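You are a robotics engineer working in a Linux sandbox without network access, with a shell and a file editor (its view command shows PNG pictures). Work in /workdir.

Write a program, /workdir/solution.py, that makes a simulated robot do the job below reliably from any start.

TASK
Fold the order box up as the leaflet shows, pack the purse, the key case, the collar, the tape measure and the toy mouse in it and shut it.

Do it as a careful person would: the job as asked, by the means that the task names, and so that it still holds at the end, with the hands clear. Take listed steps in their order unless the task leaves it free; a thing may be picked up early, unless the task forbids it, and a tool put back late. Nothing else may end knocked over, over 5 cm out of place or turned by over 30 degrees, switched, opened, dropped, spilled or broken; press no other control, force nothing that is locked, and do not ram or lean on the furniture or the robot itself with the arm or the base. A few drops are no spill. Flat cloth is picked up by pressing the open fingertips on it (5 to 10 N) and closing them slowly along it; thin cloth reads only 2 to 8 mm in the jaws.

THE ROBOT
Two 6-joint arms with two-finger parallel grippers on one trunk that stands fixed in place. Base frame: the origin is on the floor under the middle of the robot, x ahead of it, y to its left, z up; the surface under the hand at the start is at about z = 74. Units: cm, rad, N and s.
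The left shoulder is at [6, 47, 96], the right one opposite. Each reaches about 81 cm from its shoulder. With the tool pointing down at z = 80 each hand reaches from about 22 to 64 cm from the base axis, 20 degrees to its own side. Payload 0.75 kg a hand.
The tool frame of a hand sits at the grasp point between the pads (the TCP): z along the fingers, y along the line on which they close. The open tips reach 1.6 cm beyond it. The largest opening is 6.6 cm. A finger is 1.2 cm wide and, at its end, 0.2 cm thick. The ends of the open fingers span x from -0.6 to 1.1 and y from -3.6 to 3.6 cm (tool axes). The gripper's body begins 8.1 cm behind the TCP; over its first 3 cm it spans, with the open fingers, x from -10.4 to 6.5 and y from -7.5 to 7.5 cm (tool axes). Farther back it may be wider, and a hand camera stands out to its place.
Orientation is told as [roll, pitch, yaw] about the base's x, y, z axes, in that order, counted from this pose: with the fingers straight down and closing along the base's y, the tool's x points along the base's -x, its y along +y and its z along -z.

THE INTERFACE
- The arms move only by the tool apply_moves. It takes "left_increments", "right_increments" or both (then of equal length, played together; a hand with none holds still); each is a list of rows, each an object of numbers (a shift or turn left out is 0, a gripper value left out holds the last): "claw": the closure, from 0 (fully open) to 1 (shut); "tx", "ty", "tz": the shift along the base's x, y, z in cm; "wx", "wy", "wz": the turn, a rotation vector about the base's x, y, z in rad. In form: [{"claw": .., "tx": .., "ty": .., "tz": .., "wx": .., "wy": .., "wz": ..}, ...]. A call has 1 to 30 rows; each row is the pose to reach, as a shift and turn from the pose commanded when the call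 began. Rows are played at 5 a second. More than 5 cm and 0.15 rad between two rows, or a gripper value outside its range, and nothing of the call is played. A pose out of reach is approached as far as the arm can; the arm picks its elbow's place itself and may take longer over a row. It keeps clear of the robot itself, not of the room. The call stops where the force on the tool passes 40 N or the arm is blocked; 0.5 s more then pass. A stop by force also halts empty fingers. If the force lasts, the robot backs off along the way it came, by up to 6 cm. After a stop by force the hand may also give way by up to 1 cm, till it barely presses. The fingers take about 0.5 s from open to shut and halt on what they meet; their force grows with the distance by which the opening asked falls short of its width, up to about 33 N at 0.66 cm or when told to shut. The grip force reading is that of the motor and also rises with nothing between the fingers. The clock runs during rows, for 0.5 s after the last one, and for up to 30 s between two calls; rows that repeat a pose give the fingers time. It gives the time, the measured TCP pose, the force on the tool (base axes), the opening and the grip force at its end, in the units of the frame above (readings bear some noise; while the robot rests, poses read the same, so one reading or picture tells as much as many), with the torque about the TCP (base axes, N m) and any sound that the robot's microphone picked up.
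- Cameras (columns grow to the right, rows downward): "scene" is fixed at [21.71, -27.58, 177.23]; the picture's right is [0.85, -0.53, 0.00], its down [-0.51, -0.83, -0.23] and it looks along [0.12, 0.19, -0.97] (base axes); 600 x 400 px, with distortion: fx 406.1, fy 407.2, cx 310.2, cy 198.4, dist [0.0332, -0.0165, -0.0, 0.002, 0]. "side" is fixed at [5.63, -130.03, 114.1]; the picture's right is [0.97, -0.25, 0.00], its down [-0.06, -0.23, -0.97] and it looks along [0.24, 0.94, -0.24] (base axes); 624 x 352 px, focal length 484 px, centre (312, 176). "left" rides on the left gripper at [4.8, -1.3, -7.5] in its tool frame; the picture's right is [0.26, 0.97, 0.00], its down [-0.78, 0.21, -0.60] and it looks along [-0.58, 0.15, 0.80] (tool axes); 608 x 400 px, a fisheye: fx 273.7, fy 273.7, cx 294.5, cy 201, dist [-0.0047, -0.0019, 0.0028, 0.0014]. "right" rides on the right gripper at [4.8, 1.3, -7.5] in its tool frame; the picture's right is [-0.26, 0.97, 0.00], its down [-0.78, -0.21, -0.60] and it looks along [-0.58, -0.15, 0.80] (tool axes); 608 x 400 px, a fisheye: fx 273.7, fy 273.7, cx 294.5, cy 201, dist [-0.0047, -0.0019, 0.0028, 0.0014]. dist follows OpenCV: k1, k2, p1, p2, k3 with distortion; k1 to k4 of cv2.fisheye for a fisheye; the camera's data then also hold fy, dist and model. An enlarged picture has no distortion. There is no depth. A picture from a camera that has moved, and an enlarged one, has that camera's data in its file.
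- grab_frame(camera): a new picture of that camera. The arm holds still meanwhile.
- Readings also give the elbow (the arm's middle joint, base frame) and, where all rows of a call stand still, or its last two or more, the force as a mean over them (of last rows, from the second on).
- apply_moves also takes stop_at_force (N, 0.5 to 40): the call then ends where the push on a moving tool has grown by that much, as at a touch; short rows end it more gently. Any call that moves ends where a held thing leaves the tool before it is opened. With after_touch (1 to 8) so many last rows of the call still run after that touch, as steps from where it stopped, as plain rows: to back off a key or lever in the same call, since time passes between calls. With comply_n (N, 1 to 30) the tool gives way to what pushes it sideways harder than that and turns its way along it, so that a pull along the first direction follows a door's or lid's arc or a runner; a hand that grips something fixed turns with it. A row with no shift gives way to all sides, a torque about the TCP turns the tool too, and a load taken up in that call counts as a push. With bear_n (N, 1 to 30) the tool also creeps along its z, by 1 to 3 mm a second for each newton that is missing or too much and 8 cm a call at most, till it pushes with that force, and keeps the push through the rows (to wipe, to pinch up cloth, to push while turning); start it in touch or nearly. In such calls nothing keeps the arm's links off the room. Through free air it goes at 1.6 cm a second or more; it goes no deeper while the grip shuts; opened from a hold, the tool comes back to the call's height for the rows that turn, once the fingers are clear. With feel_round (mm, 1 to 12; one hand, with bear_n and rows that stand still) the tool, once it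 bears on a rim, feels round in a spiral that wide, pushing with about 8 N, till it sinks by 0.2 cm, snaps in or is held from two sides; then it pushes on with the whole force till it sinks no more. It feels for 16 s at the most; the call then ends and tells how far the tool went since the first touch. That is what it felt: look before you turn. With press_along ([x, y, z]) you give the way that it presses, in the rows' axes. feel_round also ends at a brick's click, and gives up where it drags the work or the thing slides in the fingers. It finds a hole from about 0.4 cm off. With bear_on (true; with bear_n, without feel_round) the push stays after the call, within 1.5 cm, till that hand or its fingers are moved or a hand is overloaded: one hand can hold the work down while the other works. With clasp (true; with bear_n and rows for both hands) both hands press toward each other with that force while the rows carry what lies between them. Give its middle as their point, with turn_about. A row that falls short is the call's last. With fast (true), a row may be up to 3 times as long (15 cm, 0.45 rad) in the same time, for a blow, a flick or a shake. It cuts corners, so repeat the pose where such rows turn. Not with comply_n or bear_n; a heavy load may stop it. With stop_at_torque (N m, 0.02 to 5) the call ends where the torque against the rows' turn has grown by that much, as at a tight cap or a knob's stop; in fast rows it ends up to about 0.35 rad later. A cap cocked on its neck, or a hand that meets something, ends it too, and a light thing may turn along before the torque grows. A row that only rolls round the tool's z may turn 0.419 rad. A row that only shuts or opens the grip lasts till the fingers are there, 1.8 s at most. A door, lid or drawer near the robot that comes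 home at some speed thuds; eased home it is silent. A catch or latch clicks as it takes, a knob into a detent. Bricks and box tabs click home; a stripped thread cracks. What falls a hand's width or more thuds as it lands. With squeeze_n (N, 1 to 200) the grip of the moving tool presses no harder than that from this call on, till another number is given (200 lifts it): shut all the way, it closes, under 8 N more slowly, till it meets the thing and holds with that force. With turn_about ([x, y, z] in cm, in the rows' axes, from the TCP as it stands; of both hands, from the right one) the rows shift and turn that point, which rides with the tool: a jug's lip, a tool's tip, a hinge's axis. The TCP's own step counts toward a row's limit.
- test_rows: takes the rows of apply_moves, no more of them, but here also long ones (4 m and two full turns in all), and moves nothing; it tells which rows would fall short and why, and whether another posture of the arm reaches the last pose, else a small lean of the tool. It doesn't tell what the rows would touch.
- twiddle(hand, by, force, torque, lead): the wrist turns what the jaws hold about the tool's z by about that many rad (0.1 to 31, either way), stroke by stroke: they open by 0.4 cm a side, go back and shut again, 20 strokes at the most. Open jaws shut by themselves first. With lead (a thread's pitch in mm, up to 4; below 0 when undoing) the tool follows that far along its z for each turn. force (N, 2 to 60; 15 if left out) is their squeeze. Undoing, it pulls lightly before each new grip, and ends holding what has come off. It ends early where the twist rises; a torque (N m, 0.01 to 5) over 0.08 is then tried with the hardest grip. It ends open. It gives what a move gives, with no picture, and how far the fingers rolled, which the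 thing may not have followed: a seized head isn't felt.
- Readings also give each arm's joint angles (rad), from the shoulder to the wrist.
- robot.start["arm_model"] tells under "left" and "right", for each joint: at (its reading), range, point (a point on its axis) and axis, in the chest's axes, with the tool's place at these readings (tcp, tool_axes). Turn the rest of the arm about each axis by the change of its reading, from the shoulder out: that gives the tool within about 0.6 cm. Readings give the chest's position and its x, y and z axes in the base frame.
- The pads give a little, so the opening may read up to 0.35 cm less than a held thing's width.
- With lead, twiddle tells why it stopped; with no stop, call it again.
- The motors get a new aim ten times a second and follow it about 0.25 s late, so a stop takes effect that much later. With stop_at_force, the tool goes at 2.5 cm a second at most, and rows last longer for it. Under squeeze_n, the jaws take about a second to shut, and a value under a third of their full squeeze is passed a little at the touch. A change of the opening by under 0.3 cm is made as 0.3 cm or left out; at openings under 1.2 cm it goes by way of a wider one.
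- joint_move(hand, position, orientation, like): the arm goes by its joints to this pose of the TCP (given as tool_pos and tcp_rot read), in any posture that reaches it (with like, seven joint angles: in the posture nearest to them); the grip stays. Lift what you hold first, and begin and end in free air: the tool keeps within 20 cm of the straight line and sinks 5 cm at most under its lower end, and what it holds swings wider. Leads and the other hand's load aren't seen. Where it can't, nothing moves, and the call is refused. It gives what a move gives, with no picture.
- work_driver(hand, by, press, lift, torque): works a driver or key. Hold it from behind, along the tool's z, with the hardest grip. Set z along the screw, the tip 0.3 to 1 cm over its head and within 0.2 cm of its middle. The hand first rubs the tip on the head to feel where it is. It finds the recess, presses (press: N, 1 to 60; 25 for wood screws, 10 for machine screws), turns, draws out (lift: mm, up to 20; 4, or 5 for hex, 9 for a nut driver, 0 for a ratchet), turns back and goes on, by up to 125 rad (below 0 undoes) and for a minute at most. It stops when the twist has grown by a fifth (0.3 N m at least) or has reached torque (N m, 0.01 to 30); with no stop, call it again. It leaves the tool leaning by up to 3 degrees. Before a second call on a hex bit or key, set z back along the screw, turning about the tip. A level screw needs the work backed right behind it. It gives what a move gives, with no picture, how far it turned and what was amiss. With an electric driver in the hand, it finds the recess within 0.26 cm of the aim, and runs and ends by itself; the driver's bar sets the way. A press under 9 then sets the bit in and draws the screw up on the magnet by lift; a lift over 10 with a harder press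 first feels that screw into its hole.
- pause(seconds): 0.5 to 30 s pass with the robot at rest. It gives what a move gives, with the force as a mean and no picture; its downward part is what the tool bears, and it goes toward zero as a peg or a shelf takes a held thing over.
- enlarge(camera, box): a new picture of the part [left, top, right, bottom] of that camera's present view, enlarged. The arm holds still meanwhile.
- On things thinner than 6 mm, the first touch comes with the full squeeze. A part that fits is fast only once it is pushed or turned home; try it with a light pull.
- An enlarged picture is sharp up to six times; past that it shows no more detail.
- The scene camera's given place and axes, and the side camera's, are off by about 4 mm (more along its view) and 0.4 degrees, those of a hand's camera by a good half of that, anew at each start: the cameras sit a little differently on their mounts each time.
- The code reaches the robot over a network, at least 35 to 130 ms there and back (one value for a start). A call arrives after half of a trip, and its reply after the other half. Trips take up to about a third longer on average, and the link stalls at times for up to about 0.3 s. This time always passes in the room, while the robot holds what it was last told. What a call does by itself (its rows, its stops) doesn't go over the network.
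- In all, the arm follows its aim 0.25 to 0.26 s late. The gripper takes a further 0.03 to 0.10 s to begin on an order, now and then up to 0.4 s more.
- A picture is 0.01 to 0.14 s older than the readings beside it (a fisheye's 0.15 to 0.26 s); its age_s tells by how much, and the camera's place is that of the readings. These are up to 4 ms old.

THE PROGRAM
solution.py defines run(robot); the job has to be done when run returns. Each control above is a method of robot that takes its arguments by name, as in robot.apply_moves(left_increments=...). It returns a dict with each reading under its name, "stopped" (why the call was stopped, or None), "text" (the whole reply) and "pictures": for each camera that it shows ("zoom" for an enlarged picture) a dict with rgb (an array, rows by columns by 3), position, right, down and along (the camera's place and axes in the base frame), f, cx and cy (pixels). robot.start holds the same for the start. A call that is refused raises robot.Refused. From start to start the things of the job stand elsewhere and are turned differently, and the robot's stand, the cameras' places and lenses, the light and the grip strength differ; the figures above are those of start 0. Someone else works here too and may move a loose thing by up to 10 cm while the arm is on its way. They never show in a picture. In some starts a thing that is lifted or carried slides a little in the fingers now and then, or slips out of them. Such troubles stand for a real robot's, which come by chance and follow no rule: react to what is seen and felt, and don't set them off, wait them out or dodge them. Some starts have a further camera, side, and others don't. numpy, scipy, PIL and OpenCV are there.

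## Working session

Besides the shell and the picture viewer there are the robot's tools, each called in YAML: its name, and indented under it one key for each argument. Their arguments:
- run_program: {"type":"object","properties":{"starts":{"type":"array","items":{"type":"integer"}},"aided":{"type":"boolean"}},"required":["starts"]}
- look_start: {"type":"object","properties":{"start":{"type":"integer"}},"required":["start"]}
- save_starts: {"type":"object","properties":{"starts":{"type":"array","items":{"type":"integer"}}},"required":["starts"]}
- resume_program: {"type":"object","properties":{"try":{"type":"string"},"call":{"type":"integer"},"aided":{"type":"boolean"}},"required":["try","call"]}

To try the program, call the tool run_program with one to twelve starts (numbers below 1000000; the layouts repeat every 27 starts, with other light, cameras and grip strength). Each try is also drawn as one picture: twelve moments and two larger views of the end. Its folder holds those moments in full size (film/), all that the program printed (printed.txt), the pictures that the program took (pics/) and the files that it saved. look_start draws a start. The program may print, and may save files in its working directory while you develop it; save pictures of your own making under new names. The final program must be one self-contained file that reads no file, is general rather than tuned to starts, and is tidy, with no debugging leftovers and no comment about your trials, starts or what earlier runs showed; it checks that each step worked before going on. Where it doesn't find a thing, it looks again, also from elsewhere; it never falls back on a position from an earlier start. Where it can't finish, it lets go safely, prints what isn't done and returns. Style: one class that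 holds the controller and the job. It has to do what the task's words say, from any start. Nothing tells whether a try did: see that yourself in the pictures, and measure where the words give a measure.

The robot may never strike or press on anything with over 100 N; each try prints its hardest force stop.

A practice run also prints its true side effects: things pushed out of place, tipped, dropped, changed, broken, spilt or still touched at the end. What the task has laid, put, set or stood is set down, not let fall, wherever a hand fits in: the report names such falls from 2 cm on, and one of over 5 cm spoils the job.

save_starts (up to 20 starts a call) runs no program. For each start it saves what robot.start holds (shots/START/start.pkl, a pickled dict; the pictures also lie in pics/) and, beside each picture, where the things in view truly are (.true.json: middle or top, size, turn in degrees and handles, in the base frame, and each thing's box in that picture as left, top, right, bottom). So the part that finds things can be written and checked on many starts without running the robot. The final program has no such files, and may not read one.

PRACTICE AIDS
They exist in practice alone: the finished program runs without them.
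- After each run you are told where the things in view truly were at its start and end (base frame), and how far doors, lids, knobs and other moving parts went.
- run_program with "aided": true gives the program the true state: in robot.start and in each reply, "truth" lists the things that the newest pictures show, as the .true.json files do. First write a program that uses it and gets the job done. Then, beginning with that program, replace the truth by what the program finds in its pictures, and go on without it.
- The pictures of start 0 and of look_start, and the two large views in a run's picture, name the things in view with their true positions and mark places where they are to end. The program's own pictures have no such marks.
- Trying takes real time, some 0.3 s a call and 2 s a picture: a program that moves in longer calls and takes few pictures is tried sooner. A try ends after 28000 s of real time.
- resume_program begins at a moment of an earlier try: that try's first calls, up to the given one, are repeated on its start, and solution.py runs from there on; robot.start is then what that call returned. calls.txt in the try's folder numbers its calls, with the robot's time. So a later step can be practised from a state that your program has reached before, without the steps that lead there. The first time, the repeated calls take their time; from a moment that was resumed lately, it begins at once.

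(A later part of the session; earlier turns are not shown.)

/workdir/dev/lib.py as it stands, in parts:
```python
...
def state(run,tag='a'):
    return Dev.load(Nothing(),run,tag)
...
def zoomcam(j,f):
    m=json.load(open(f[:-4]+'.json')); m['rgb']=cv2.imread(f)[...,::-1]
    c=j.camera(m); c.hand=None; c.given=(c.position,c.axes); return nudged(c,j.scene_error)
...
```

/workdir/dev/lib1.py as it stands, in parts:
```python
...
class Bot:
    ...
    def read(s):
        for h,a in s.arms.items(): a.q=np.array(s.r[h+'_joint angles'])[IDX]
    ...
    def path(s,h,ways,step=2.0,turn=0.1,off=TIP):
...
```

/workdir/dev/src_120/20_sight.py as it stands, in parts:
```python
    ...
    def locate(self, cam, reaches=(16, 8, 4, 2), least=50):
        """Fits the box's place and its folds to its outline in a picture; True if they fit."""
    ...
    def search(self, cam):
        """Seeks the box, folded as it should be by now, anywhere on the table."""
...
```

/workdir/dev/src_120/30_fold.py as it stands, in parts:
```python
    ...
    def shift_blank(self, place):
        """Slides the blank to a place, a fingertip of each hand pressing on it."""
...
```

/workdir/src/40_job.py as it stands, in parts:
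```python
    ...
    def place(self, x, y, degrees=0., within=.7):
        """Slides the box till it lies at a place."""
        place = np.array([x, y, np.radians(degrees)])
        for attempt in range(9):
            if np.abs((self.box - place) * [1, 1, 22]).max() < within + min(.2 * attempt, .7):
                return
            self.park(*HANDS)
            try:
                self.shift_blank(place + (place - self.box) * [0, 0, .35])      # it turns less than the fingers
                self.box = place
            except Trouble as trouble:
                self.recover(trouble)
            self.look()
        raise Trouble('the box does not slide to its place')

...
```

View /workdir/dev/v.png

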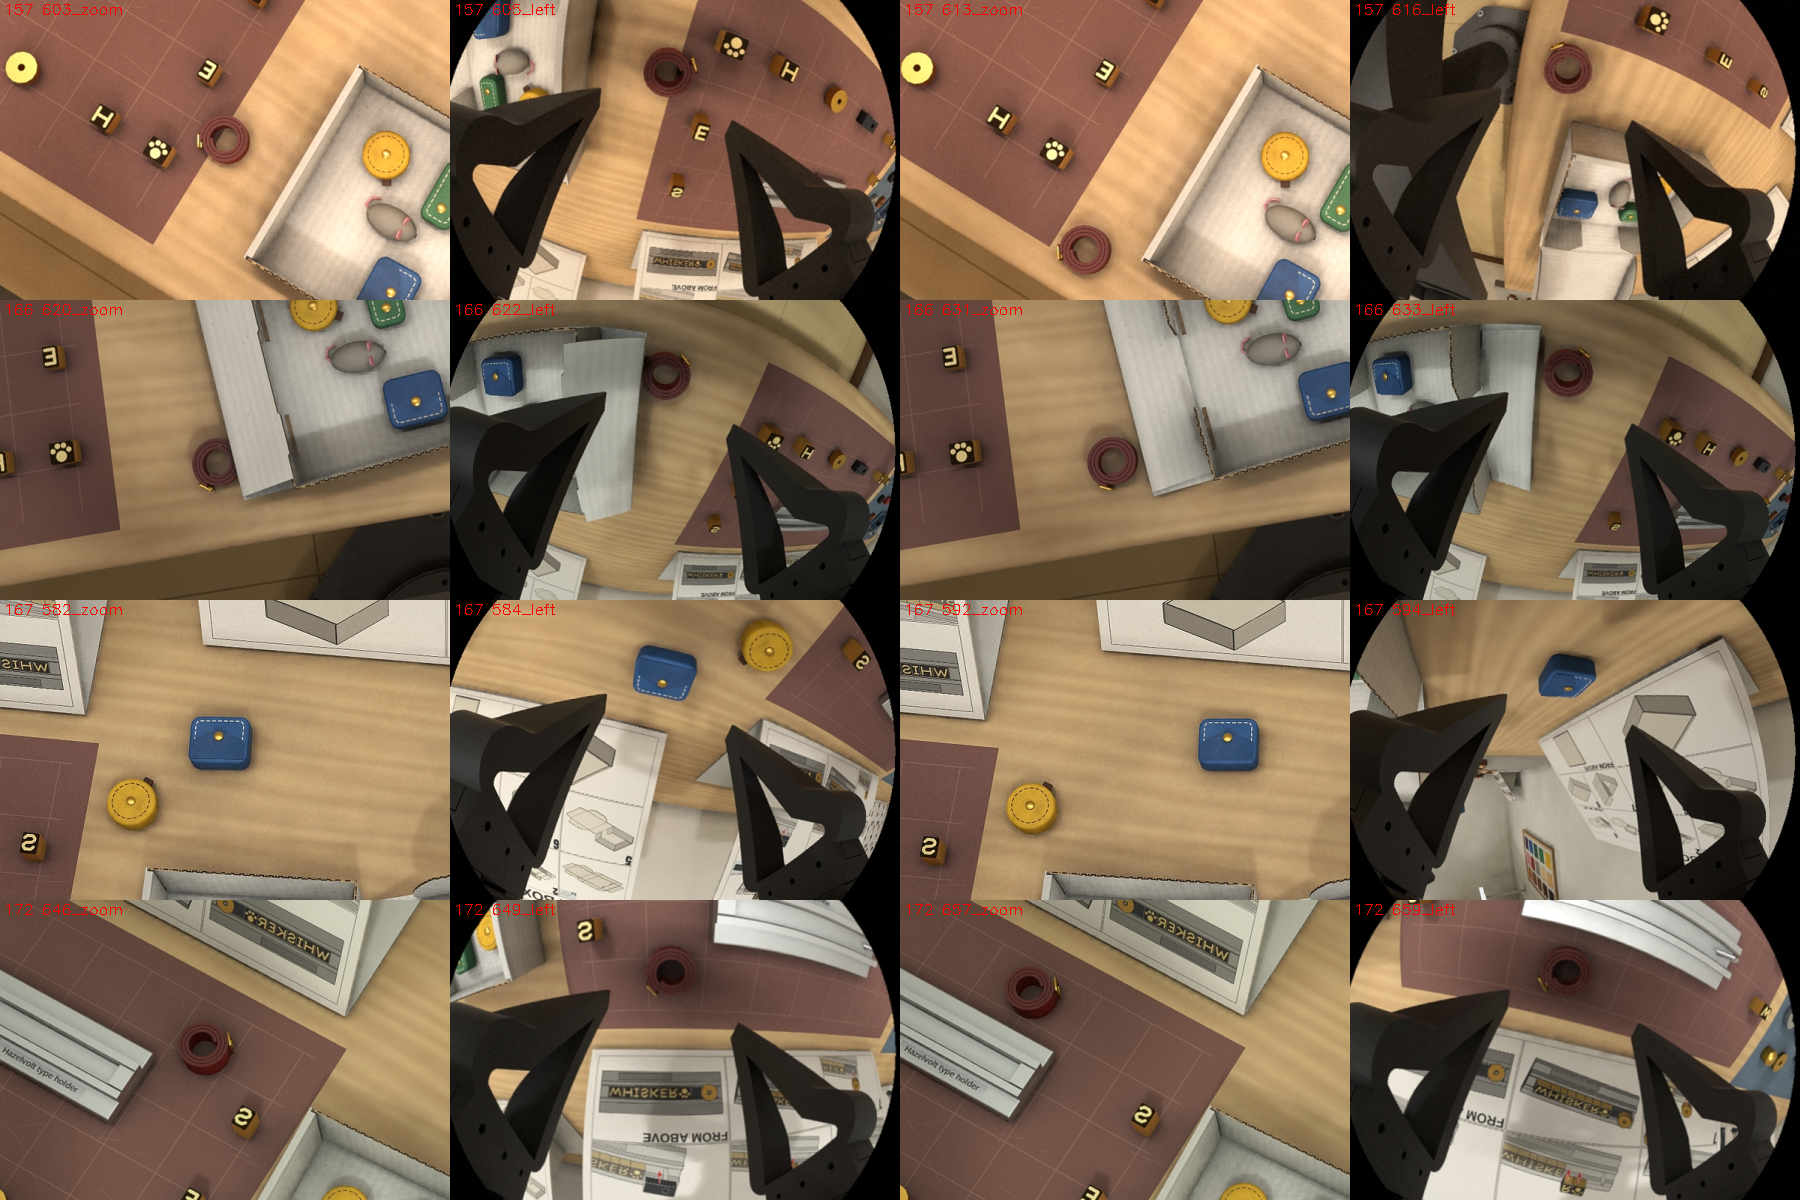

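```bash
cd /workdir; grep -n joint_move runs/121_start165/calls.txt; python3 dev/mont.py runs/121_start165 4 .72 pics/147_zoom.png pics/156_zoom.png pics/158_zoom.png pics/167_zoom.png pics/176_zoom.png pics/185_zoom.png pics/194_zoom.png pics/203_zoom.png pics/212_zoom.png pics/238_zoom.png pics/536_zoom.png pics/548_zoom.png
```

```text
1:1 0.8 s joint_move
2:2 1.6 s joint_move
466:466 991.4 s joint_move
475:475 1009.4 s joint_move
491:491 1030.2 s joint_move
492:492 1031.0 s joint_move
runs/121_start165 12
```

View /workdir/dev/v.png

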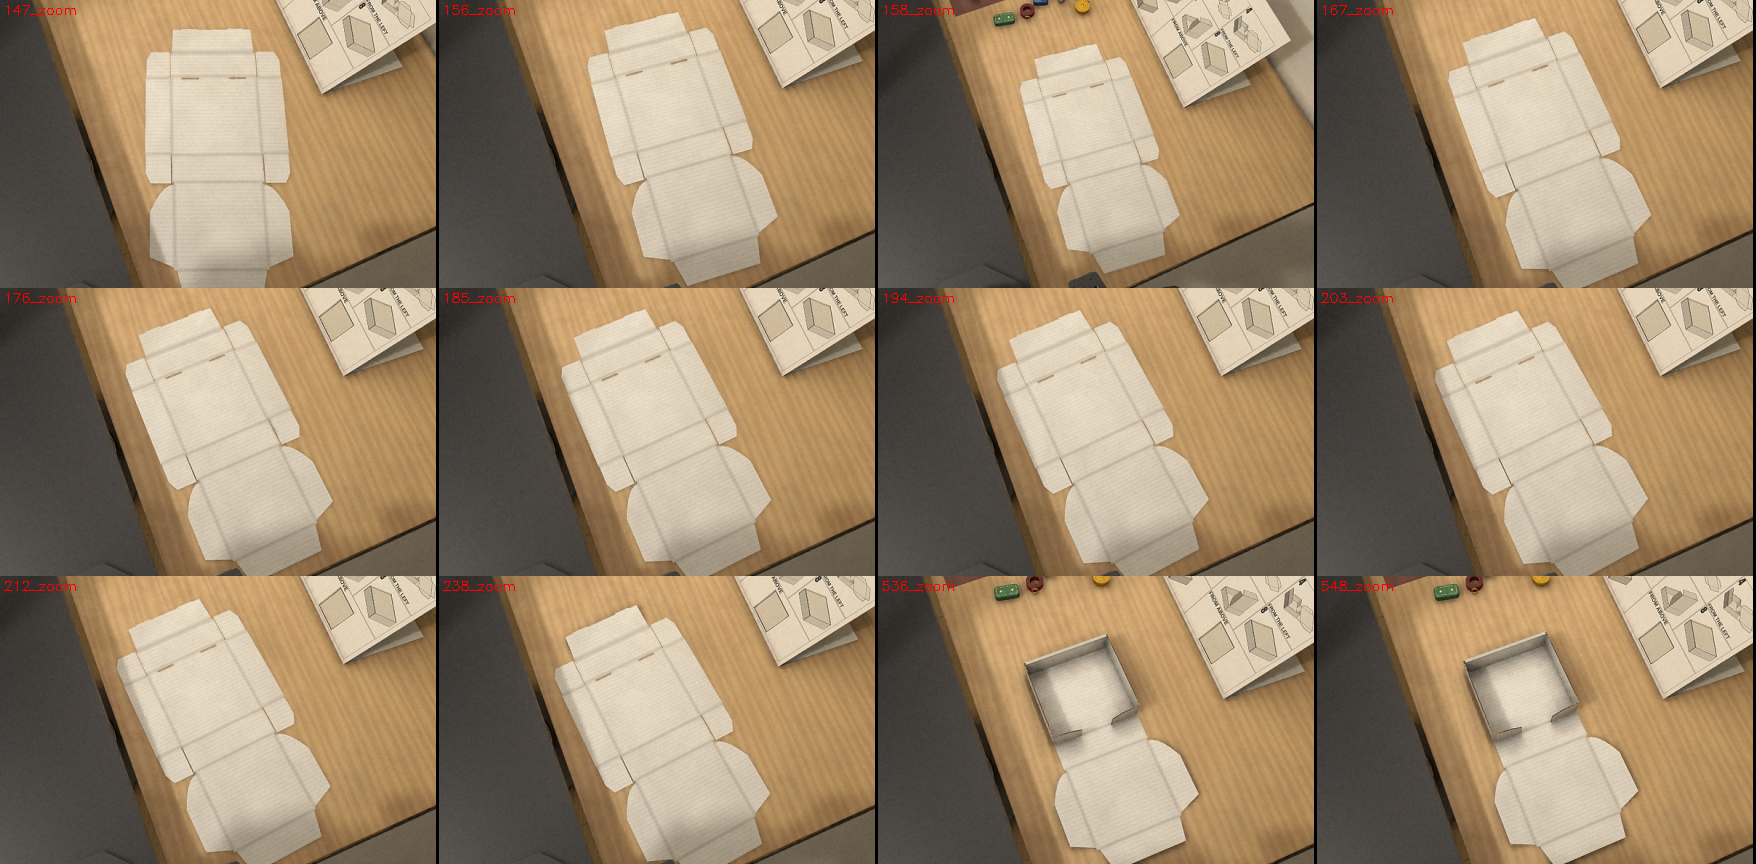

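```bash
cd /workdir; cat > dev/e53.py <<'E'
import sys,glob; sys.path.insert(0,'/workdir/dev'); from lib import *
j=state('122_start163','prepare'); j.scene_error=np.zeros(6); j.table=74.
for f in (147,156,167,176,185,194,203,212,238):
    cam=zoomcam(j,f'/workdir/runs/121_start165/pics/{f}_zoom.png')
    if f==147: j.places=[]
    j.search(cam); j.places=[1]
    print(f,j.locate(cam),j.box*[1,1,57.3])
# how many slides each placing took, by the pattern of calls
import re
for d in sorted(glob.glob('/workdir/runs/1[12][01]_*')):
    c=''.join({'apply_moves':'a','enlarge':'e','grab_frame':'g','pause':'p','joint_move':'j'}.get(l.split()[-1],'?') for l in open(d+'/calls.txt'))
    runs=[len(re.findall('a{8,11}e',m[0])) for m in re.finditer(r'(?<=e)(a{8,9}e(ge)?)+',c)]
    print(d[14:],runs)
E
python3 dev/e53.py
```

```text
147 True [ 44.11 -16.61 -21.46]
156 True [ 43.03 -14.68  -6.13]
167 True [ 39.74 -15.17  -0.85]
176 True [ 38.64 -15.28   1.21]
185 True [ 38.09 -15.33   2.34]
194 True [ 37.44 -15.35   3.29]
203 True [ 37.28 -15.4    3.84]
212 True [ 37.08 -15.38   4.09]
238 True [ 37.1  -16.86   4.88]
110_start135 []
110_start136 []
110_start137 []
110_start138 []
110_start139 []
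110_start140 []
110_start141 []
110_start142 []
110_start143 []
110_start144 []
110_start145 []
110_start146 []
111_start140 []
111_start146 []
120_start147 []
120_start148 []
120_start149 []
120_start150 []
120_start151 []
120_start152 []
120_start153 []
120_start154 []
120_start155 []
120_start156 []
120_start157 []
120_start158 []
121_start162 []
121_start163 []
121_start164 []
121_start165 []
121_start166 []
121_start167 []
121_start168 []
121_start169 []
121_start170 []
121_start171 []
121_start172 []
121_start173 []
```

```bash
cd /workdir; python3 - <<'E'
import re,glob
for d in sorted(glob.glob('/workdir/runs/1[12][01]_*')):
    c=''.join({'apply_moves':'a','enlarge':'e','grab_frame':'g','pause':'p','joint_move':'j'}.get(l.split()[-1],'?') for l in open(d+'/calls.txt'))
    runs=[len(re.findall('a{7}e',m[0])) for m in re.finditer(r'(?<=e)(a{7}e(ge)?)+',c)]
    print(d[-3:],runs,end='  ')
E
python3 - <<'E'
s=open('/workdir/src/40_job.py').read()
s=s.replace("""        for attempt in range(9):
            if np.abs((self.box - place)""","""        for attempt in range(12):
            if np.abs((self.box - place)""")
s=s.replace("""            try:
                self.shift_blank(place + (place - self.box) * [0, 0, .35])      # it turns less than the fingers
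""","""            beyond = np.array([0, 0, .35]) + .2 * min(attempt, 4)       # it goes less far than the fingers
            try:
                self.shift_blank(place + beyond * (place - self.box))
""")
open('/workdir/src/40_job.py','w').write(s)
E
sed -n 22,40p src/40_job.py
```

```text
135 [1, 1, 1, 1, 1, 1, 1]  136 [4, 1, 1, 1, 1, 1, 1, 1]  137 [2, 1, 1, 1, 1, 1, 1]  138 [6, 1, 1, 1, 1, 1, 1]  139 [2, 1, 1, 1, 1, 1]  140 [2, 1, 1, 1, 1]  141 [2, 1, 1, 1, 1, 1]  142 [2, 1, 1, 1, 1, 1]  143 [2, 1, 1, 1, 1]  144 []  145 [2, 1, 1, 1, 1, 1, 1]  146 [4, 1, 1, 1, 1, 1, 1]  140 []  146 []  147 [2, 1, 1, 1, 1, 1]  148 [2, 1, 1, 1, 1, 1]  149 [2, 1, 1, 1, 1, 1]  150 [3, 1, 1, 1, 1, 1]  151 [2, 1, 1, 1, 1]  152 [1, 1, 1, 1, 1, 1, 1, 1]  153 [2, 1, 1, 1, 1, 1]  154 [1, 1, 1, 1, 1, 1]  155 [2, 1, 1, 1, 1, 1]  156 [3, 1, 1, 1, 1]  157 [2, 1, 1, 1, 1]  158 [2, 1, 1, 1, 1, 1, 1]  162 [1, 1, 1, 1, 1, 1]  163 [3, 1, 1, 1, 1, 1]  164 [1, 1, 1, 1, 1, 1, 1]  165 [7, 1, 1, 1, 1, 1]  166 [2, 1, 1, 1, 1, 1, 1]  167 [2, 1, 1, 1, 1]  168 [2, 1, 1, 1, 1, 1]  169 [2, 1, 1, 1, 1, 1, 1, 1]  170 [2, 1, 1, 1, 1, 1, 1, 1]  171 [3, 1, 1, 1, 1, 1]  172 [2, 1, 1, 1, 1]  173 [3, 1, 1, 1, 1, 1]          raise Trouble(f'the {name} does not fold')

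    def place(self, x, y, degrees=0., within=.7):
        """Slides the box till it lies at a place."""
        place = np.array([x, y, np.radians(degrees)])
        for attempt in range(12):
            if np.abs((self.box - place) * [1, 1, 22]).max() < within + min(.2 * attempt, .7):
                return
            self.park(*HANDS)
            beyond = np.array([0, 0, .35]) + .2 * min(attempt, 4)       # it goes less far than the fingers
            try:
                self.shift_blank(place + beyond * (place - self.box))
                self.box = place
            except Trouble as trouble:
                self.recover(trouble)
            self.look()
        raise Trouble('the box does not slide to its place')

    def prepare(self):
```

```bash
cd /workdir; python3 - <<'E'
s=open('/workdir/src/40_job.py').read()
s=s.replace("""            beyond = np.array([0, 0, .35]) + .2 * min(attempt, 4)       # it goes less far than the fingers
            try:
                self.shift_blank(place + beyond * (place - self.box))
""","""            beyond = (place - self.box) * np.add([0, 0, .35], .2 * min(attempt, 4))     # it lags behind the fingers
            try:
                self.shift_blank(place + beyond.clip([-1.5, -1.5, -.25], [1.5, 1.5, .25]))
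""")
open('/workdir/src/40_job.py','w').write(s)
E
dev/final.sh; awk 'length>120' solution.py; grep -c '#D' solution.py; diff dev/final_120.py solution.py; python3 -m pyflakes solution.py 2>/dev/null; cp solution.py dev/final_130.py; rm -rf dev/src_130; cp -r src dev/src_130
```

```text
0
804d803
<         bulky = ndimage.binary_opening(foreign & bare, np.ones((12, 12)))
807c806,810
<         self.heights = np.maximum(4.2 * bulky, np.minimum(27, np.maximum.accumulate(leaflets, 0).cumsum(0)))
---
>         depth = np.maximum.accumulate(leaflets, 0).cumsum(0)
>         beside = depth[-1] < ndimage.maximum_filter1d(depth[-1], 9) - 3     # only a leaning top hides the table here
>         bare &= ~(ndimage.binary_dilation(depth, iterations=3) & beside)
>         bulky = ndimage.binary_opening(foreign & bare, np.ones((12, 12)))
>         self.heights = np.maximum(4.2 * bulky, np.minimum(27, depth * ~beside))
943a947,949
>         high = self.tip(way.hand)[2] - way.tip[2]
>         if high > .2:       # a stretched arm stops short by its friction
>             self.move(way.hand, way.tip - min(high, .5) * UP, rest=1)
1383c1389
<         for attempt in range(9):
---
>         for attempt in range(12):
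1386a1393
>             beyond = (place - self.box) * np.add([0, 0, .35], .2 * min(attempt, 4))     # it lags behind the fingers
1388c1395
<                 self.shift_blank(place + (place - self.box) * [0, 0, .35])      # it turns less than the fingers
---
>                 self.shift_blank(place + beyond.clip([-1.5, -1.5, -.25], [1.5, 1.5, .25]))
1458a1466
>         # The back wall would wedge under an ear that sticks out, and that levers the front wall's tabs out.
1460c1468
<         self.bend(name, action, 88, 70, range(-60, 120, 2))
---
>         self.bend(name, action, 88, 83 if 'back' in name else 74, range(-60, 120, 2))
```

run_program:
  starts: [159,160,161,174,175,176,177,178,179,190,192,193]

```text
start 159: the program ran to its end; ended at 1270 s after 591 calls; force stops 1, the hardest at 42 N; side effects: none; picture: runs/130_start159/film.png
truly, at the start (base frame, cm): order box middle [36.3, -14.3, 74.1], turned 177.0 degrees; purse middle [33.1, 18.6, 74.9], turned 84.0 degrees; order box inside top [36.3, -14.4, 74.2], turned 177.0 degrees; key case middle [51.0, 19.0, 74.9], turned 154.0 degrees; collar middle [35.1, 11.1, 74.8], turned -84.0 degrees; tape measure middle [42.2, 13.0, 74.8], turned 0.0 degrees; toy mouse middle [51.5, 12.5, 74.9], turned -175.0 degrees; order box front wall middle [36.9, -3.2, 74.1], turned to -0.0 degrees (shut 90.0, open 0.0); order box right side middle [24.5, -13.8, 74.1], turned to 0.0 degrees (shut 90.0, open 0.0); brass paw type middle [28.8, 25.0, 75.1], turned -90.0 degrees; brass e type middle [36.8, 25.0, 75.1], turned -90.0 degrees; order box wall top middle [37.0, -0.2, 74.1], turned to -0.0 degrees (shut 90.0, open 0.0); order box right front ear middle [25.1, -2.6, 74.1], turned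 to -0.0 degrees (shut 90.0, open 0.0); order box inner wall middle [37.1, 2.7, 74.1], turned to -0.0 degrees (shut 90.0, open 0.0); order box back wall middle [35.8, -25.5, 74.1], turned to -0.0 degrees (shut 90.0, open 0.0); brass h type middle [28.8, 30.5, 75.1], turned -90.0 degrees
truly, at the end (base frame, cm): order box middle [38.5, 5.2, 74.1], turned -179.0 degrees; purse middle [33.7, 1.8, 75.1], turned 91.0 degrees; order box inside top [38.5, 5.1, 74.2], turned -179.0 degrees; key case middle [42.6, 2.1, 75.1], turned -179.0 degrees; collar middle [33.5, 8.3, 75.0], turned -91.0 degrees; tape measure middle [42.9, 8.1, 75.0], turned -3.0 degrees; toy mouse middle [38.1, 6.0, 75.1], turned -88.0 degrees; end stop middle [28.8, 48.2, 74.7], turned -90.0 degrees; thumb nut middle [28.8, 39.0, 74.8], turned -90.0 degrees; oil bottle middle [22.3, -68.3, 77.9], turned -90.0 degrees; brass h type middle [28.8, 30.5, 75.1], turned -90.0 degrees; type holder middle [42.8, 44.5, 76.0], turned -90.0 degrees; brass paw type middle [28.8, 25.0, 75.1], turned -90.0 degrees; brass e type middle [36.8, 25.0, 75.1], turned -90.0 degrees; dubbin tin middle [22.3, -75.5, 75.4], turned -90.0 degrees; brass s type middle [44.8, 25.0, 75.1], turned -90.0 degrees
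truly, parts that move: order box front wall turns from 90 (shut) to 0 (open) degrees: -0 at the start, -0.2 to 90.5 on the way, 89.5 at the end; order box right side turns from 90 (shut) to 0 (open) degrees: 0 at the start, 0 to 151.8 on the way, 89.8 at the end; order box wall top turns from 90 (shut) to 0 (open) degrees: -0 at the start, -0.2 to 99.5 on the way, 87.3 at the end; order box right front ear turns from 90 (shut) to 0 (open) degrees: -0 at the start, -36.1 to 154.5 on the way, 89.6 at the end; order box inner wall turns from 90 (shut) to 0 (open) degrees: -0 at the start, -0.1 to 105.4 on the way, 92 at the end; order box back wall turns from 90 (shut) to 0 (open) degrees: -0 at the start, -0.3 to 90.5 on the way, 87.9 at the end; order box left side turns from 90 (shut) to 0 (open) degrees: 0 at the start, 0 to 150 on the way, 89.8 at the end; order box lid flap turns from 90 (shut) to 0 (open) degrees: 0 at the start, 0 to 122.7 on the way, 85.9 at the end
Trying again, as a move was stopped: stopped in row 2 (right hand): the force on the tool passed its limit at 42 N (the readings are from after the stop); the commanded pose is now the measured one.
Trying again, as the key case is not in the fingers.
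The box is folded, packed and shut.

start 160: the program ran to its end; ended at 1344 s after 631 calls; force stops 0; side effects: none; picture: runs/130_start160/film.png
truly, at the start (base frame, cm): order box middle [49.9, -16.8, 74.1], turned -178.0 degrees; purse middle [44.3, 18.8, 74.9], turned -19.0 degrees; order box inside top [49.9, -17.0, 74.2], turned -178.0 degrees; key case middle [63.9, 16.6, 74.9], turned 19.0 degrees; collar middle [34.3, 2.0, 74.8], turned -112.0 degrees; tape measure middle [51.3, 10.4, 74.8], turned 132.0 degrees; toy mouse middle [61.8, 9.3, 74.9], turned 161.0 degrees; brass paw type middle [38.8, 25.0, 75.1], turned -90.0 degrees; brass h type middle [38.8, 30.5, 75.1], turned -90.0 degrees; brass e type middle [46.8, 25.0, 75.1], turned -90.0 degrees; order box right front ear middle [37.8, -6.1, 74.1], turned to -0.0 degrees (shut 90.0, open 0.0); order box right side middle [38.1, -17.3, 74.1], turned to 0.0 degrees (shut 90.0, open 0.0); brass s type middle [54.8, 25.0, 75.1], turned -90.0 degrees; thumb nut middle [38.8, 39.0, 74.8], turned -90.0 degrees; order box front wall middle [49.5, -5.7, 74.1], turned to -0.0 degrees (shut 90.0, open 0.0); order box wall top middle [49.4, -2.7, 74.1], turned to -0.0 degrees (shut 90.0, open 0.0)
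truly, at the end (base frame, cm): order box middle [38.6, 5.2, 74.1], turned -179.0 degrees; purse middle [33.5, 2.3, 75.1], turned 3.0 degrees; order box inside top [38.6, 5.0, 74.2], turned -179.0 degrees; key case middle [42.6, 2.0, 75.1], turned 0.0 degrees; collar middle [34.0, 7.9, 75.0], turned -101.0 degrees; tape measure middle [42.6, 8.5, 75.0], turned 124.0 degrees; toy mouse middle [38.2, 4.9, 75.1], turned 90.0 degrees; oil bottle middle [32.3, -68.3, 77.9], turned -90.0 degrees; end stop middle [38.8, 48.2, 74.7], turned -90.0 degrees; thumb nut middle [38.8, 39.0, 74.8], turned -90.0 degrees; brass h type middle [38.8, 30.5, 75.1], turned -90.0 degrees; dubbin tin middle [32.3, -75.5, 75.4], turned -90.0 degrees; brass paw type middle [38.8, 25.0, 75.1], turned -90.0 degrees; type holder middle [52.8, 44.5, 76.0], turned -90.0 degrees; brass e type middle [46.8, 25.0, 75.1], turned -90.0 degrees; order box wall top middle [38.4, 13.4, 79.5], turned to 88.3 degrees (shut 90.0, open 0.0)
truly, parts that move: order box right front ear turns from 90 (shut) to 0 (open) degrees: -0 at the start, -37.6 to 156.9 on the way, 89.6 at the end; order box right side turns from 90 (shut) to 0 (open) degrees: 0 at the start, 0 to 152.2 on the way, 89.9 at the end; order box front wall turns from 90 (shut) to 0 (open) degrees: -0 at the start, -0.2 to 90.5 on the way, 89.5 at the end; order box wall top turns from 90 (shut) to 0 (open) degrees: -0 at the start, -0.1 to 100.8 on the way, 88.3 at the end; order box right lid wing turns from 90 (shut) to 0 (open) degrees: 0 at the start, 0 to 158.7 on the way, 92.5 at the end; order box lid flap turns from 90 (shut) to 0 (open) degrees: 0 at the start, 0 to 118.8 on the way, 85.6 at the end; order box inner wall turns from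 90 (shut) to 0 (open) degrees: -0 at the start, -0.2 to 96.5 on the way, 91 at the end; order box left front ear turns from 90 (shut) to 0 (open) degrees: -0 at the start, -43 to 155.4 on the way, 89.6 at the end
The box is folded, packed and shut.

start 161: the program ran to its end; ended at 1322 s after 615 calls; force stops 0; side effects: none; picture: runs/130_start161/film.png
truly, at the start (base frame, cm): order box middle [35.2, -14.2, 74.1], turned 177.0 degrees; purse middle [28.1, 17.0, 74.9], turned 21.0 degrees; order box inside top [35.2, -14.3, 74.2], turned 177.0 degrees; key case middle [67.6, 15.9, 74.9], turned 72.0 degrees; collar middle [28.1, 9.2, 74.8], turned -21.0 degrees; tape measure middle [39.2, 15.6, 74.8], turned -152.0 degrees; toy mouse middle [60.8, 22.6, 74.9], turned -97.0 degrees; brass e type middle [36.8, 30.0, 75.1], turned -90.0 degrees; brass paw type middle [28.8, 30.0, 75.1], turned -90.0 degrees; brass s type middle [44.8, 30.0, 75.1], turned -90.0 degrees; brass h type middle [28.8, 35.5, 75.1], turned -90.0 degrees; order box right side middle [23.4, -13.5, 74.1], turned to -0.0 degrees (shut 90.0, open 0.0); order box right front ear middle [24.0, -2.4, 74.1], turned to -0.0 degrees (shut 90.0, open 0.0); order box front wall middle [35.8, -3.0, 74.1], turned to -0.0 degrees (shut 90.0, open 0.0); order box wall top middle [35.9, -0.1, 74.1], turned to -0.0 degrees (shut 90.0, open 0.0); order box inner wall middle [36.1, 2.8, 74.1], turned to -0.0 degrees (shut 90.0, open 0.0)
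truly, at the end (base frame, cm): order box middle [38.9, 4.7, 74.1], turned -178.0 degrees; purse middle [34.1, 1.2, 75.1], turned 2.0 degrees; order box inside top [38.9, 4.6, 74.2], turned -178.0 degrees; key case middle [43.4, 1.2, 75.1], turned -178.0 degrees; collar middle [34.1, 7.4, 75.0], turned -32.0 degrees; tape measure middle [42.9, 7.8, 75.0], turned -139.0 degrees; toy mouse middle [38.7, 4.6, 75.1], turned -83.0 degrees; thumb nut middle [28.8, 44.0, 74.8], turned -90.0 degrees; oil bottle middle [22.3, -63.3, 77.9], turned -90.0 degrees; end stop middle [28.8, 53.2, 74.7], turned -90.0 degrees; brass h type middle [28.8, 35.5, 75.1], turned -90.0 degrees; brass paw type middle [28.8, 30.0, 75.1], turned -90.0 degrees; type holder middle [42.8, 49.5, 76.0], turned -90.0 degrees; brass e type middle [36.8, 30.0, 75.1], turned -90.0 degrees; dubbin tin middle [22.3, -70.5, 75.4], turned -90.0 degrees; brass s type middle [44.8, 30.0, 75.1], turned -90.0 degrees
truly, parts that move: order box right side turns from 90 (shut) to 0 (open) degrees: -0 at the start, -0 to 153.4 on the way, 89.7 at the end; order box right front ear turns from 90 (shut) to 0 (open) degrees: -0 at the start, -43.4 to 155.9 on the way, 89.6 at the end; order box front wall turns from 90 (shut) to 0 (open) degrees: -0 at the start, -0.2 to 90.5 on the way, 89.5 at the end; order box wall top turns from 90 (shut) to 0 (open) degrees: -0 at the start, -0.5 to 100.7 on the way, 88.4 at the end; order box inner wall turns from 90 (shut) to 0 (open) degrees: -0 at the start, -0 to 108 on the way, 90.9 at the end; order box lid flap turns from 90 (shut) to 0 (open) degrees: 0 at the start, 0 to 117.7 on the way, 86.1 at the end; order box right lid wing turns from 90 (shut) to 0 (open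) degrees: 0 at the start, 0 to 159.5 on the way, 92.9 at the end; order box left front ear turns from 90 (shut) to 0 (open) degrees: -0 at the start, -27.7 to 152.9 on the way, 89.6 at the end
The box is folded, packed and shut.

start 174: the program ran to its end; ended at 1228 s after 566 calls; force stops 0; side effects: none; picture: runs/130_start174/film.png
truly, at the start (base frame, cm): order box middle [48.0, -11.7, 74.1], turned -179.0 degrees; purse middle [40.2, 25.0, 74.9], turned -82.0 degrees; order box inside top [48.0, -11.9, 74.2], turned -179.0 degrees; key case middle [35.1, 13.6, 74.9], turned -164.0 degrees; collar middle [28.0, 18.8, 74.8], turned -5.0 degrees; tape measure middle [55.5, 25.9, 74.8], turned -87.0 degrees; toy mouse middle [48.6, 19.0, 74.9], turned 83.0 degrees; order box right front ear middle [36.0, -0.9, 74.1], turned to -0.0 degrees (shut 90.0, open 0.0); brass paw type middle [33.8, 30.0, 75.1], turned -90.0 degrees; order box right side middle [36.2, -12.0, 74.1], turned to 0.0 degrees (shut 90.0, open 0.0); brass e type middle [41.8, 30.0, 75.1], turned -90.0 degrees; brass h type middle [33.8, 35.5, 75.1], turned -90.0 degrees; brass s type middle [49.8, 30.0, 75.1], turned -90.0 degrees; order box right back ear middle [36.5, -23.1, 74.1], turned to 0.0 degrees (shut 90.0, open 0.0); order box front wall middle [47.7, -0.6, 74.1], turned to -0.0 degrees (shut 90.0, open 0.0); order box wall top middle [47.7, 2.4, 74.1], turned to -0.0 degrees (shut 90.0, open 0.0)
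truly, at the end (base frame, cm): order box middle [38.9, 5.1, 74.1], turned -178.0 degrees; purse middle [34.0, 1.9, 75.1], turned -89.0 degrees; order box inside top [38.9, 5.0, 74.2], turned -178.0 degrees; key case middle [43.2, 2.2, 75.1], turned -179.0 degrees; collar middle [34.2, 7.8, 75.0], turned -34.0 degrees; tape measure middle [42.7, 8.3, 75.0], turned -86.0 degrees; toy mouse middle [38.5, 5.6, 75.1], turned 97.0 degrees; oil bottle middle [27.3, -63.3, 77.9], turned -90.0 degrees; thumb nut middle [33.8, 44.0, 74.8], turned -90.0 degrees; end stop middle [33.8, 53.2, 74.7], turned -90.0 degrees; brass h type middle [33.8, 35.5, 75.1], turned -90.0 degrees; brass paw type middle [33.8, 30.0, 75.1], turned -90.0 degrees; dubbin tin middle [27.3, -70.5, 75.4], turned -90.0 degrees; type holder middle [47.8, 49.5, 76.0], turned -90.0 degrees; brass e type middle [41.8, 30.0, 75.1], turned -90.0 degrees; brass s type middle [49.8, 30.0, 75.1], turned -90.0 degrees
truly, parts that move: order box right front ear turns from 90 (shut) to 0 (open) degrees: -0 at the start, -34.3 to 155.1 on the way, 89.6 at the end; order box right side turns from 90 (shut) to 0 (open) degrees: 0 at the start, 0 to 151.5 on the way, 89.7 at the end; order box right back ear turns from 90 (shut) to 0 (open) degrees: 0 at the start, -34.2 to 151.8 on the way, 89.5 at the end; order box front wall turns from 90 (shut) to 0 (open) degrees: -0 at the start, -0.2 to 90.5 on the way, 89.5 at the end; order box wall top turns from 90 (shut) to 0 (open) degrees: -0 at the start, -0.2 to 101 on the way, 88.2 at the end; order box right lid wing turns from 90 (shut) to 0 (open) degrees: 0 at the start, 0 to 161 on the way, 94.4 at the end; order box inner wall turns from 90 (shut) to 0 (open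) degrees: -0 at the start, -0.2 to 106 on the way, 91 at the end; order box left front ear turns from 90 (shut) to 0 (open) degrees: -0 at the start, -27.7 to 154.4 on the way, 89.6 at the end
The box is folded, packed and shut.

start 175: the program ran to its end; ended at 1273 s after 609 calls; force stops 0; side effects: none; picture: runs/130_start175/film.png
truly, at the start (base frame, cm): order box middle [38.3, -12.3, 74.1], turned 157.0 degrees; purse middle [37.7, 14.9, 74.9], turned -87.0 degrees; order box inside top [38.3, -12.4, 74.2], turned 157.0 degrees; key case middle [49.5, 13.9, 74.9], turned -176.0 degrees; collar middle [24.1, 7.5, 74.8], turned -119.0 degrees; tape measure middle [24.8, 15.4, 74.8], turned -122.0 degrees; toy mouse middle [64.1, 8.5, 74.9], turned -90.0 degrees; brass s type middle [44.8, 25.0, 75.1], turned -90.0 degrees; brass e type middle [36.8, 25.0, 75.1], turned -90.0 degrees; brass paw type middle [28.8, 25.0, 75.1], turned -90.0 degrees; brass h type middle [28.8, 30.5, 75.1], turned -90.0 degrees; type holder middle [42.8, 44.5, 76.0], turned -90.0 degrees; order box right side middle [27.4, -7.7, 74.1], turned to 0.0 degrees (shut 90.0, open 0.0); thumb nut middle [28.8, 39.0, 74.8], turned -90.0 degrees; order box inner wall middle [44.9, 3.4, 74.1], turned to -0.0 degrees (shut 90.0, open 0.0); order box right front ear middle [31.8, 2.5, 74.1], turned to -0.0 degrees (shut 90.0, open 0.0)
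truly, at the end (base frame, cm): order box middle [39.0, 5.2, 74.1], turned -179.0 degrees; purse middle [33.8, 2.2, 75.1], turned -179.0 degrees; order box inside top [39.0, 5.1, 74.2], turned -179.0 degrees; key case middle [42.8, 2.1, 75.1], turned -178.0 degrees; collar middle [34.3, 8.1, 75.0], turned -107.0 degrees; tape measure middle [42.3, 8.3, 75.0], turned -84.0 degrees; toy mouse middle [38.7, 5.5, 75.1], turned -90.0 degrees; thumb nut middle [28.8, 39.0, 74.8], turned -90.0 degrees; oil bottle middle [22.3, -68.3, 77.9], turned -90.0 degrees; brass h type middle [28.8, 30.5, 75.1], turned -90.0 degrees; type holder middle [42.8, 44.5, 76.0], turned -90.0 degrees; brass paw type middle [28.8, 25.0, 75.1], turned -90.0 degrees; brass e type middle [36.8, 25.0, 75.1], turned -90.0 degrees; dubbin tin middle [22.3, -75.5, 75.4], turned -90.0 degrees; brass s type middle [44.8, 25.0, 75.1], turned -90.0 degrees; order box wall top middle [38.9, 13.4, 79.5], turned to 87.9 degrees (shut 90.0, open 0.0)
truly, parts that move: order box right side turns from 90 (shut) to 0 (open) degrees: 0 at the start, 0 to 149.3 on the way, 89.7 at the end; order box inner wall turns from 90 (shut) to 0 (open) degrees: -0 at the start, -0.1 to 105.3 on the way, 91.3 at the end; order box right front ear turns from 90 (shut) to 0 (open) degrees: -0 at the start, -27.7 to 154.5 on the way, 89.6 at the end; order box lid flap turns from 90 (shut) to 0 (open) degrees: 0 at the start, 0 to 123.1 on the way, 86.2 at the end; order box lid turns from 90 (shut) to 0 (open) degrees: 0 at the start, -5.3 to 93.8 on the way, 93.8 at the end; order box left lid wing turns from 90 (shut) to 0 (open) degrees: 0 at the start, 0 to 167.4 on the way, 97.8 at the end; order box wall top turns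 from 90 (shut) to 0 (open) degrees: -0 at the start, -0.2 to 100.6 on the way, 87.9 at the end; order box front wall turns from 90 (shut) to 0 (open) degrees: -0 at the start, -0.2 to 90.5 on the way, 89.5 at the end
The box is folded, packed and shut.

start 176: the program ran to its end; ended at 1311 s after 599 calls; force stops 0; side effects: none; picture: runs/130_start176/film.png
truly, at the start (base frame, cm): order box middle [47.9, -17.3, 74.1], turned -174.0 degrees; purse middle [38.6, 17.5, 74.9], turned 159.0 degrees; order box inside top [47.9, -17.4, 74.2], turned -174.0 degrees; key case middle [45.6, 13.7, 74.9], turned 74.0 degrees; collar middle [31.6, 21.4, 74.8], turned -3.0 degrees; tape measure middle [59.8, 23.8, 74.8], turned -19.0 degrees; toy mouse middle [61.0, 13.0, 74.9], turned 70.0 degrees; brass paw type middle [38.8, 30.0, 75.1], turned -90.0 degrees; order box right front ear middle [35.0, -7.5, 74.1], turned to -0.0 degrees (shut 90.0, open 0.0); brass h type middle [38.8, 35.5, 75.1], turned -90.0 degrees; brass e type middle [46.8, 30.0, 75.1], turned -90.0 degrees; order box right side middle [36.2, -18.6, 74.1], turned to -0.0 degrees (shut 90.0, open 0.0); order box inner wall middle [46.1, -0.4, 74.1], turned to -0.0 degrees (shut 90.0, open 0.0); order box wall top middle [46.4, -3.3, 74.1], turned to -0.0 degrees (shut 90.0, open 0.0); order box front wall middle [46.7, -6.2, 74.1], turned to -0.0 degrees (shut 90.0, open 0.0); brass s type middle [54.8, 30.0, 75.1], turned -90.0 degrees
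truly, at the end (base frame, cm): order box middle [38.8, 4.5, 74.1], turned -180.0 degrees; purse middle [33.7, 1.7, 75.1], turned -179.0 degrees; order box inside top [38.8, 4.3, 74.2], turned -180.0 degrees; key case middle [43.2, 1.5, 75.1], turned -2.0 degrees; collar middle [34.3, 7.3, 75.0], turned 0.0 degrees; tape measure middle [43.0, 7.3, 75.0], turned -19.0 degrees; toy mouse middle [38.4, 5.2, 75.1], turned 93.0 degrees; oil bottle middle [32.3, -63.3, 77.9], turned -90.0 degrees; thumb nut middle [38.8, 44.0, 74.8], turned -90.0 degrees; end stop middle [38.8, 53.2, 74.7], turned -90.0 degrees; brass h type middle [38.8, 35.5, 75.1], turned -90.0 degrees; dubbin tin middle [32.3, -70.5, 75.4], turned -90.0 degrees; brass paw type middle [38.8, 30.0, 75.1], turned -90.0 degrees; brass e type middle [46.8, 30.0, 75.1], turned -90.0 degrees; type holder middle [52.8, 49.5, 76.0], turned -90.0 degrees; order box wall top middle [38.8, 12.7, 79.5], turned to 87.7 degrees (shut 90.0, open 0.0)
truly, parts that move: order box right front ear turns from 90 (shut) to 0 (open) degrees: -0 at the start, -28.6 to 154.8 on the way, 89.6 at the end; order box right side turns from 90 (shut) to 0 (open) degrees: -0 at the start, -0 to 150.4 on the way, 89.8 at the end; order box inner wall turns from 90 (shut) to 0 (open) degrees: -0 at the start, -0.2 to 106.7 on the way, 91.5 at the end; order box wall top turns from 90 (shut) to 0 (open) degrees: -0 at the start, -0.1 to 100.9 on the way, 87.7 at the end; order box front wall turns from 90 (shut) to 0 (open) degrees: -0 at the start, -0.2 to 90.5 on the way, 89.5 at the end; order box right lid wing turns from 90 (shut) to 0 (open) degrees: 0 at the start, 0 to 156.9 on the way, 91.5 at the end; order box lid flap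 turns from 90 (shut) to 0 (open) degrees: 0 at the start, 0 to 119.8 on the way, 85.9 at the end; order box left front ear turns from 90 (shut) to 0 (open) degrees: -0 at the start, -32.7 to 153 on the way, 89.6 at the end
The box is folded, packed and shut.

start 177: the program ran to its end; ended at 1307 s after 592 calls; force stops 0; side effects: none; picture: runs/130_start177/film.png
truly, at the start (base frame, cm): order box middle [39.4, -13.5, 74.1], turned 160.0 degrees; purse middle [27.8, 25.8, 74.9], turned -152.0 degrees; order box inside top [39.4, -13.6, 74.2], turned 160.0 degrees; key case middle [48.9, 27.9, 74.9], turned -174.0 degrees; collar middle [57.3, 14.1, 74.8], turned 168.0 degrees; tape measure middle [46.8, 20.3, 74.8], turned 141.0 degrees; toy mouse middle [33.6, 12.2, 74.9], turned -44.0 degrees; order box right side middle [28.3, -9.5, 74.1], turned to 0.0 degrees (shut 90.0, open 0.0); order box right front ear middle [32.1, 1.0, 74.1], turned to -0.0 degrees (shut 90.0, open 0.0); order box front wall middle [43.2, -2.9, 74.1], turned to -0.0 degrees (shut 90.0, open 0.0); order box wall top middle [44.2, -0.2, 74.1], turned to -0.0 degrees (shut 90.0, open 0.0); order box inner wall middle [45.2, 2.6, 74.1], turned to -0.0 degrees (shut 90.0, open 0.0); order box right back ear middle [24.6, -19.9, 74.1], turned to 0.0 degrees (shut 90.0, open 0.0); order box back wall middle [35.7, -24.0, 74.1], turned to -0.0 degrees (shut 90.0, open 0.0); brass e type middle [36.8, 35.0, 75.1], turned -90.0 degrees; order box left side middle [50.6, -17.4, 74.1], turned to -0.0 degrees (shut 90.0, open 0.0)
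truly, at the end (base frame, cm): order box middle [37.8, 5.0, 74.1], turned -179.0 degrees; purse middle [33.3, 1.4, 75.1], turned -89.0 degrees; order box inside top [37.8, 4.9, 74.2], turned -179.0 degrees; key case middle [42.5, 2.0, 75.1], turned -179.0 degrees; collar middle [32.9, 7.6, 75.0], turned 171.0 degrees; tape measure middle [42.0, 8.2, 75.0], turned 142.0 degrees; toy mouse middle [37.8, 5.0, 75.1], turned -90.0 degrees; oil bottle middle [22.3, -58.3, 77.9], turned -90.0 degrees; thumb nut middle [28.8, 49.0, 74.8], turned -90.0 degrees; brass h type middle [28.8, 40.5, 75.1], turned -90.0 degrees; brass paw type middle [28.8, 35.0, 75.1], turned -90.0 degrees; dubbin tin middle [22.3, -65.5, 75.4], turned -90.0 degrees; end stop middle [28.8, 58.2, 74.7], turned -90.0 degrees; brass e type middle [36.8, 35.0, 75.1], turned -90.0 degrees; type holder middle [42.8, 54.5, 76.0], turned -90.0 degrees; brass s type middle [44.8, 35.0, 75.1], turned -90.0 degrees
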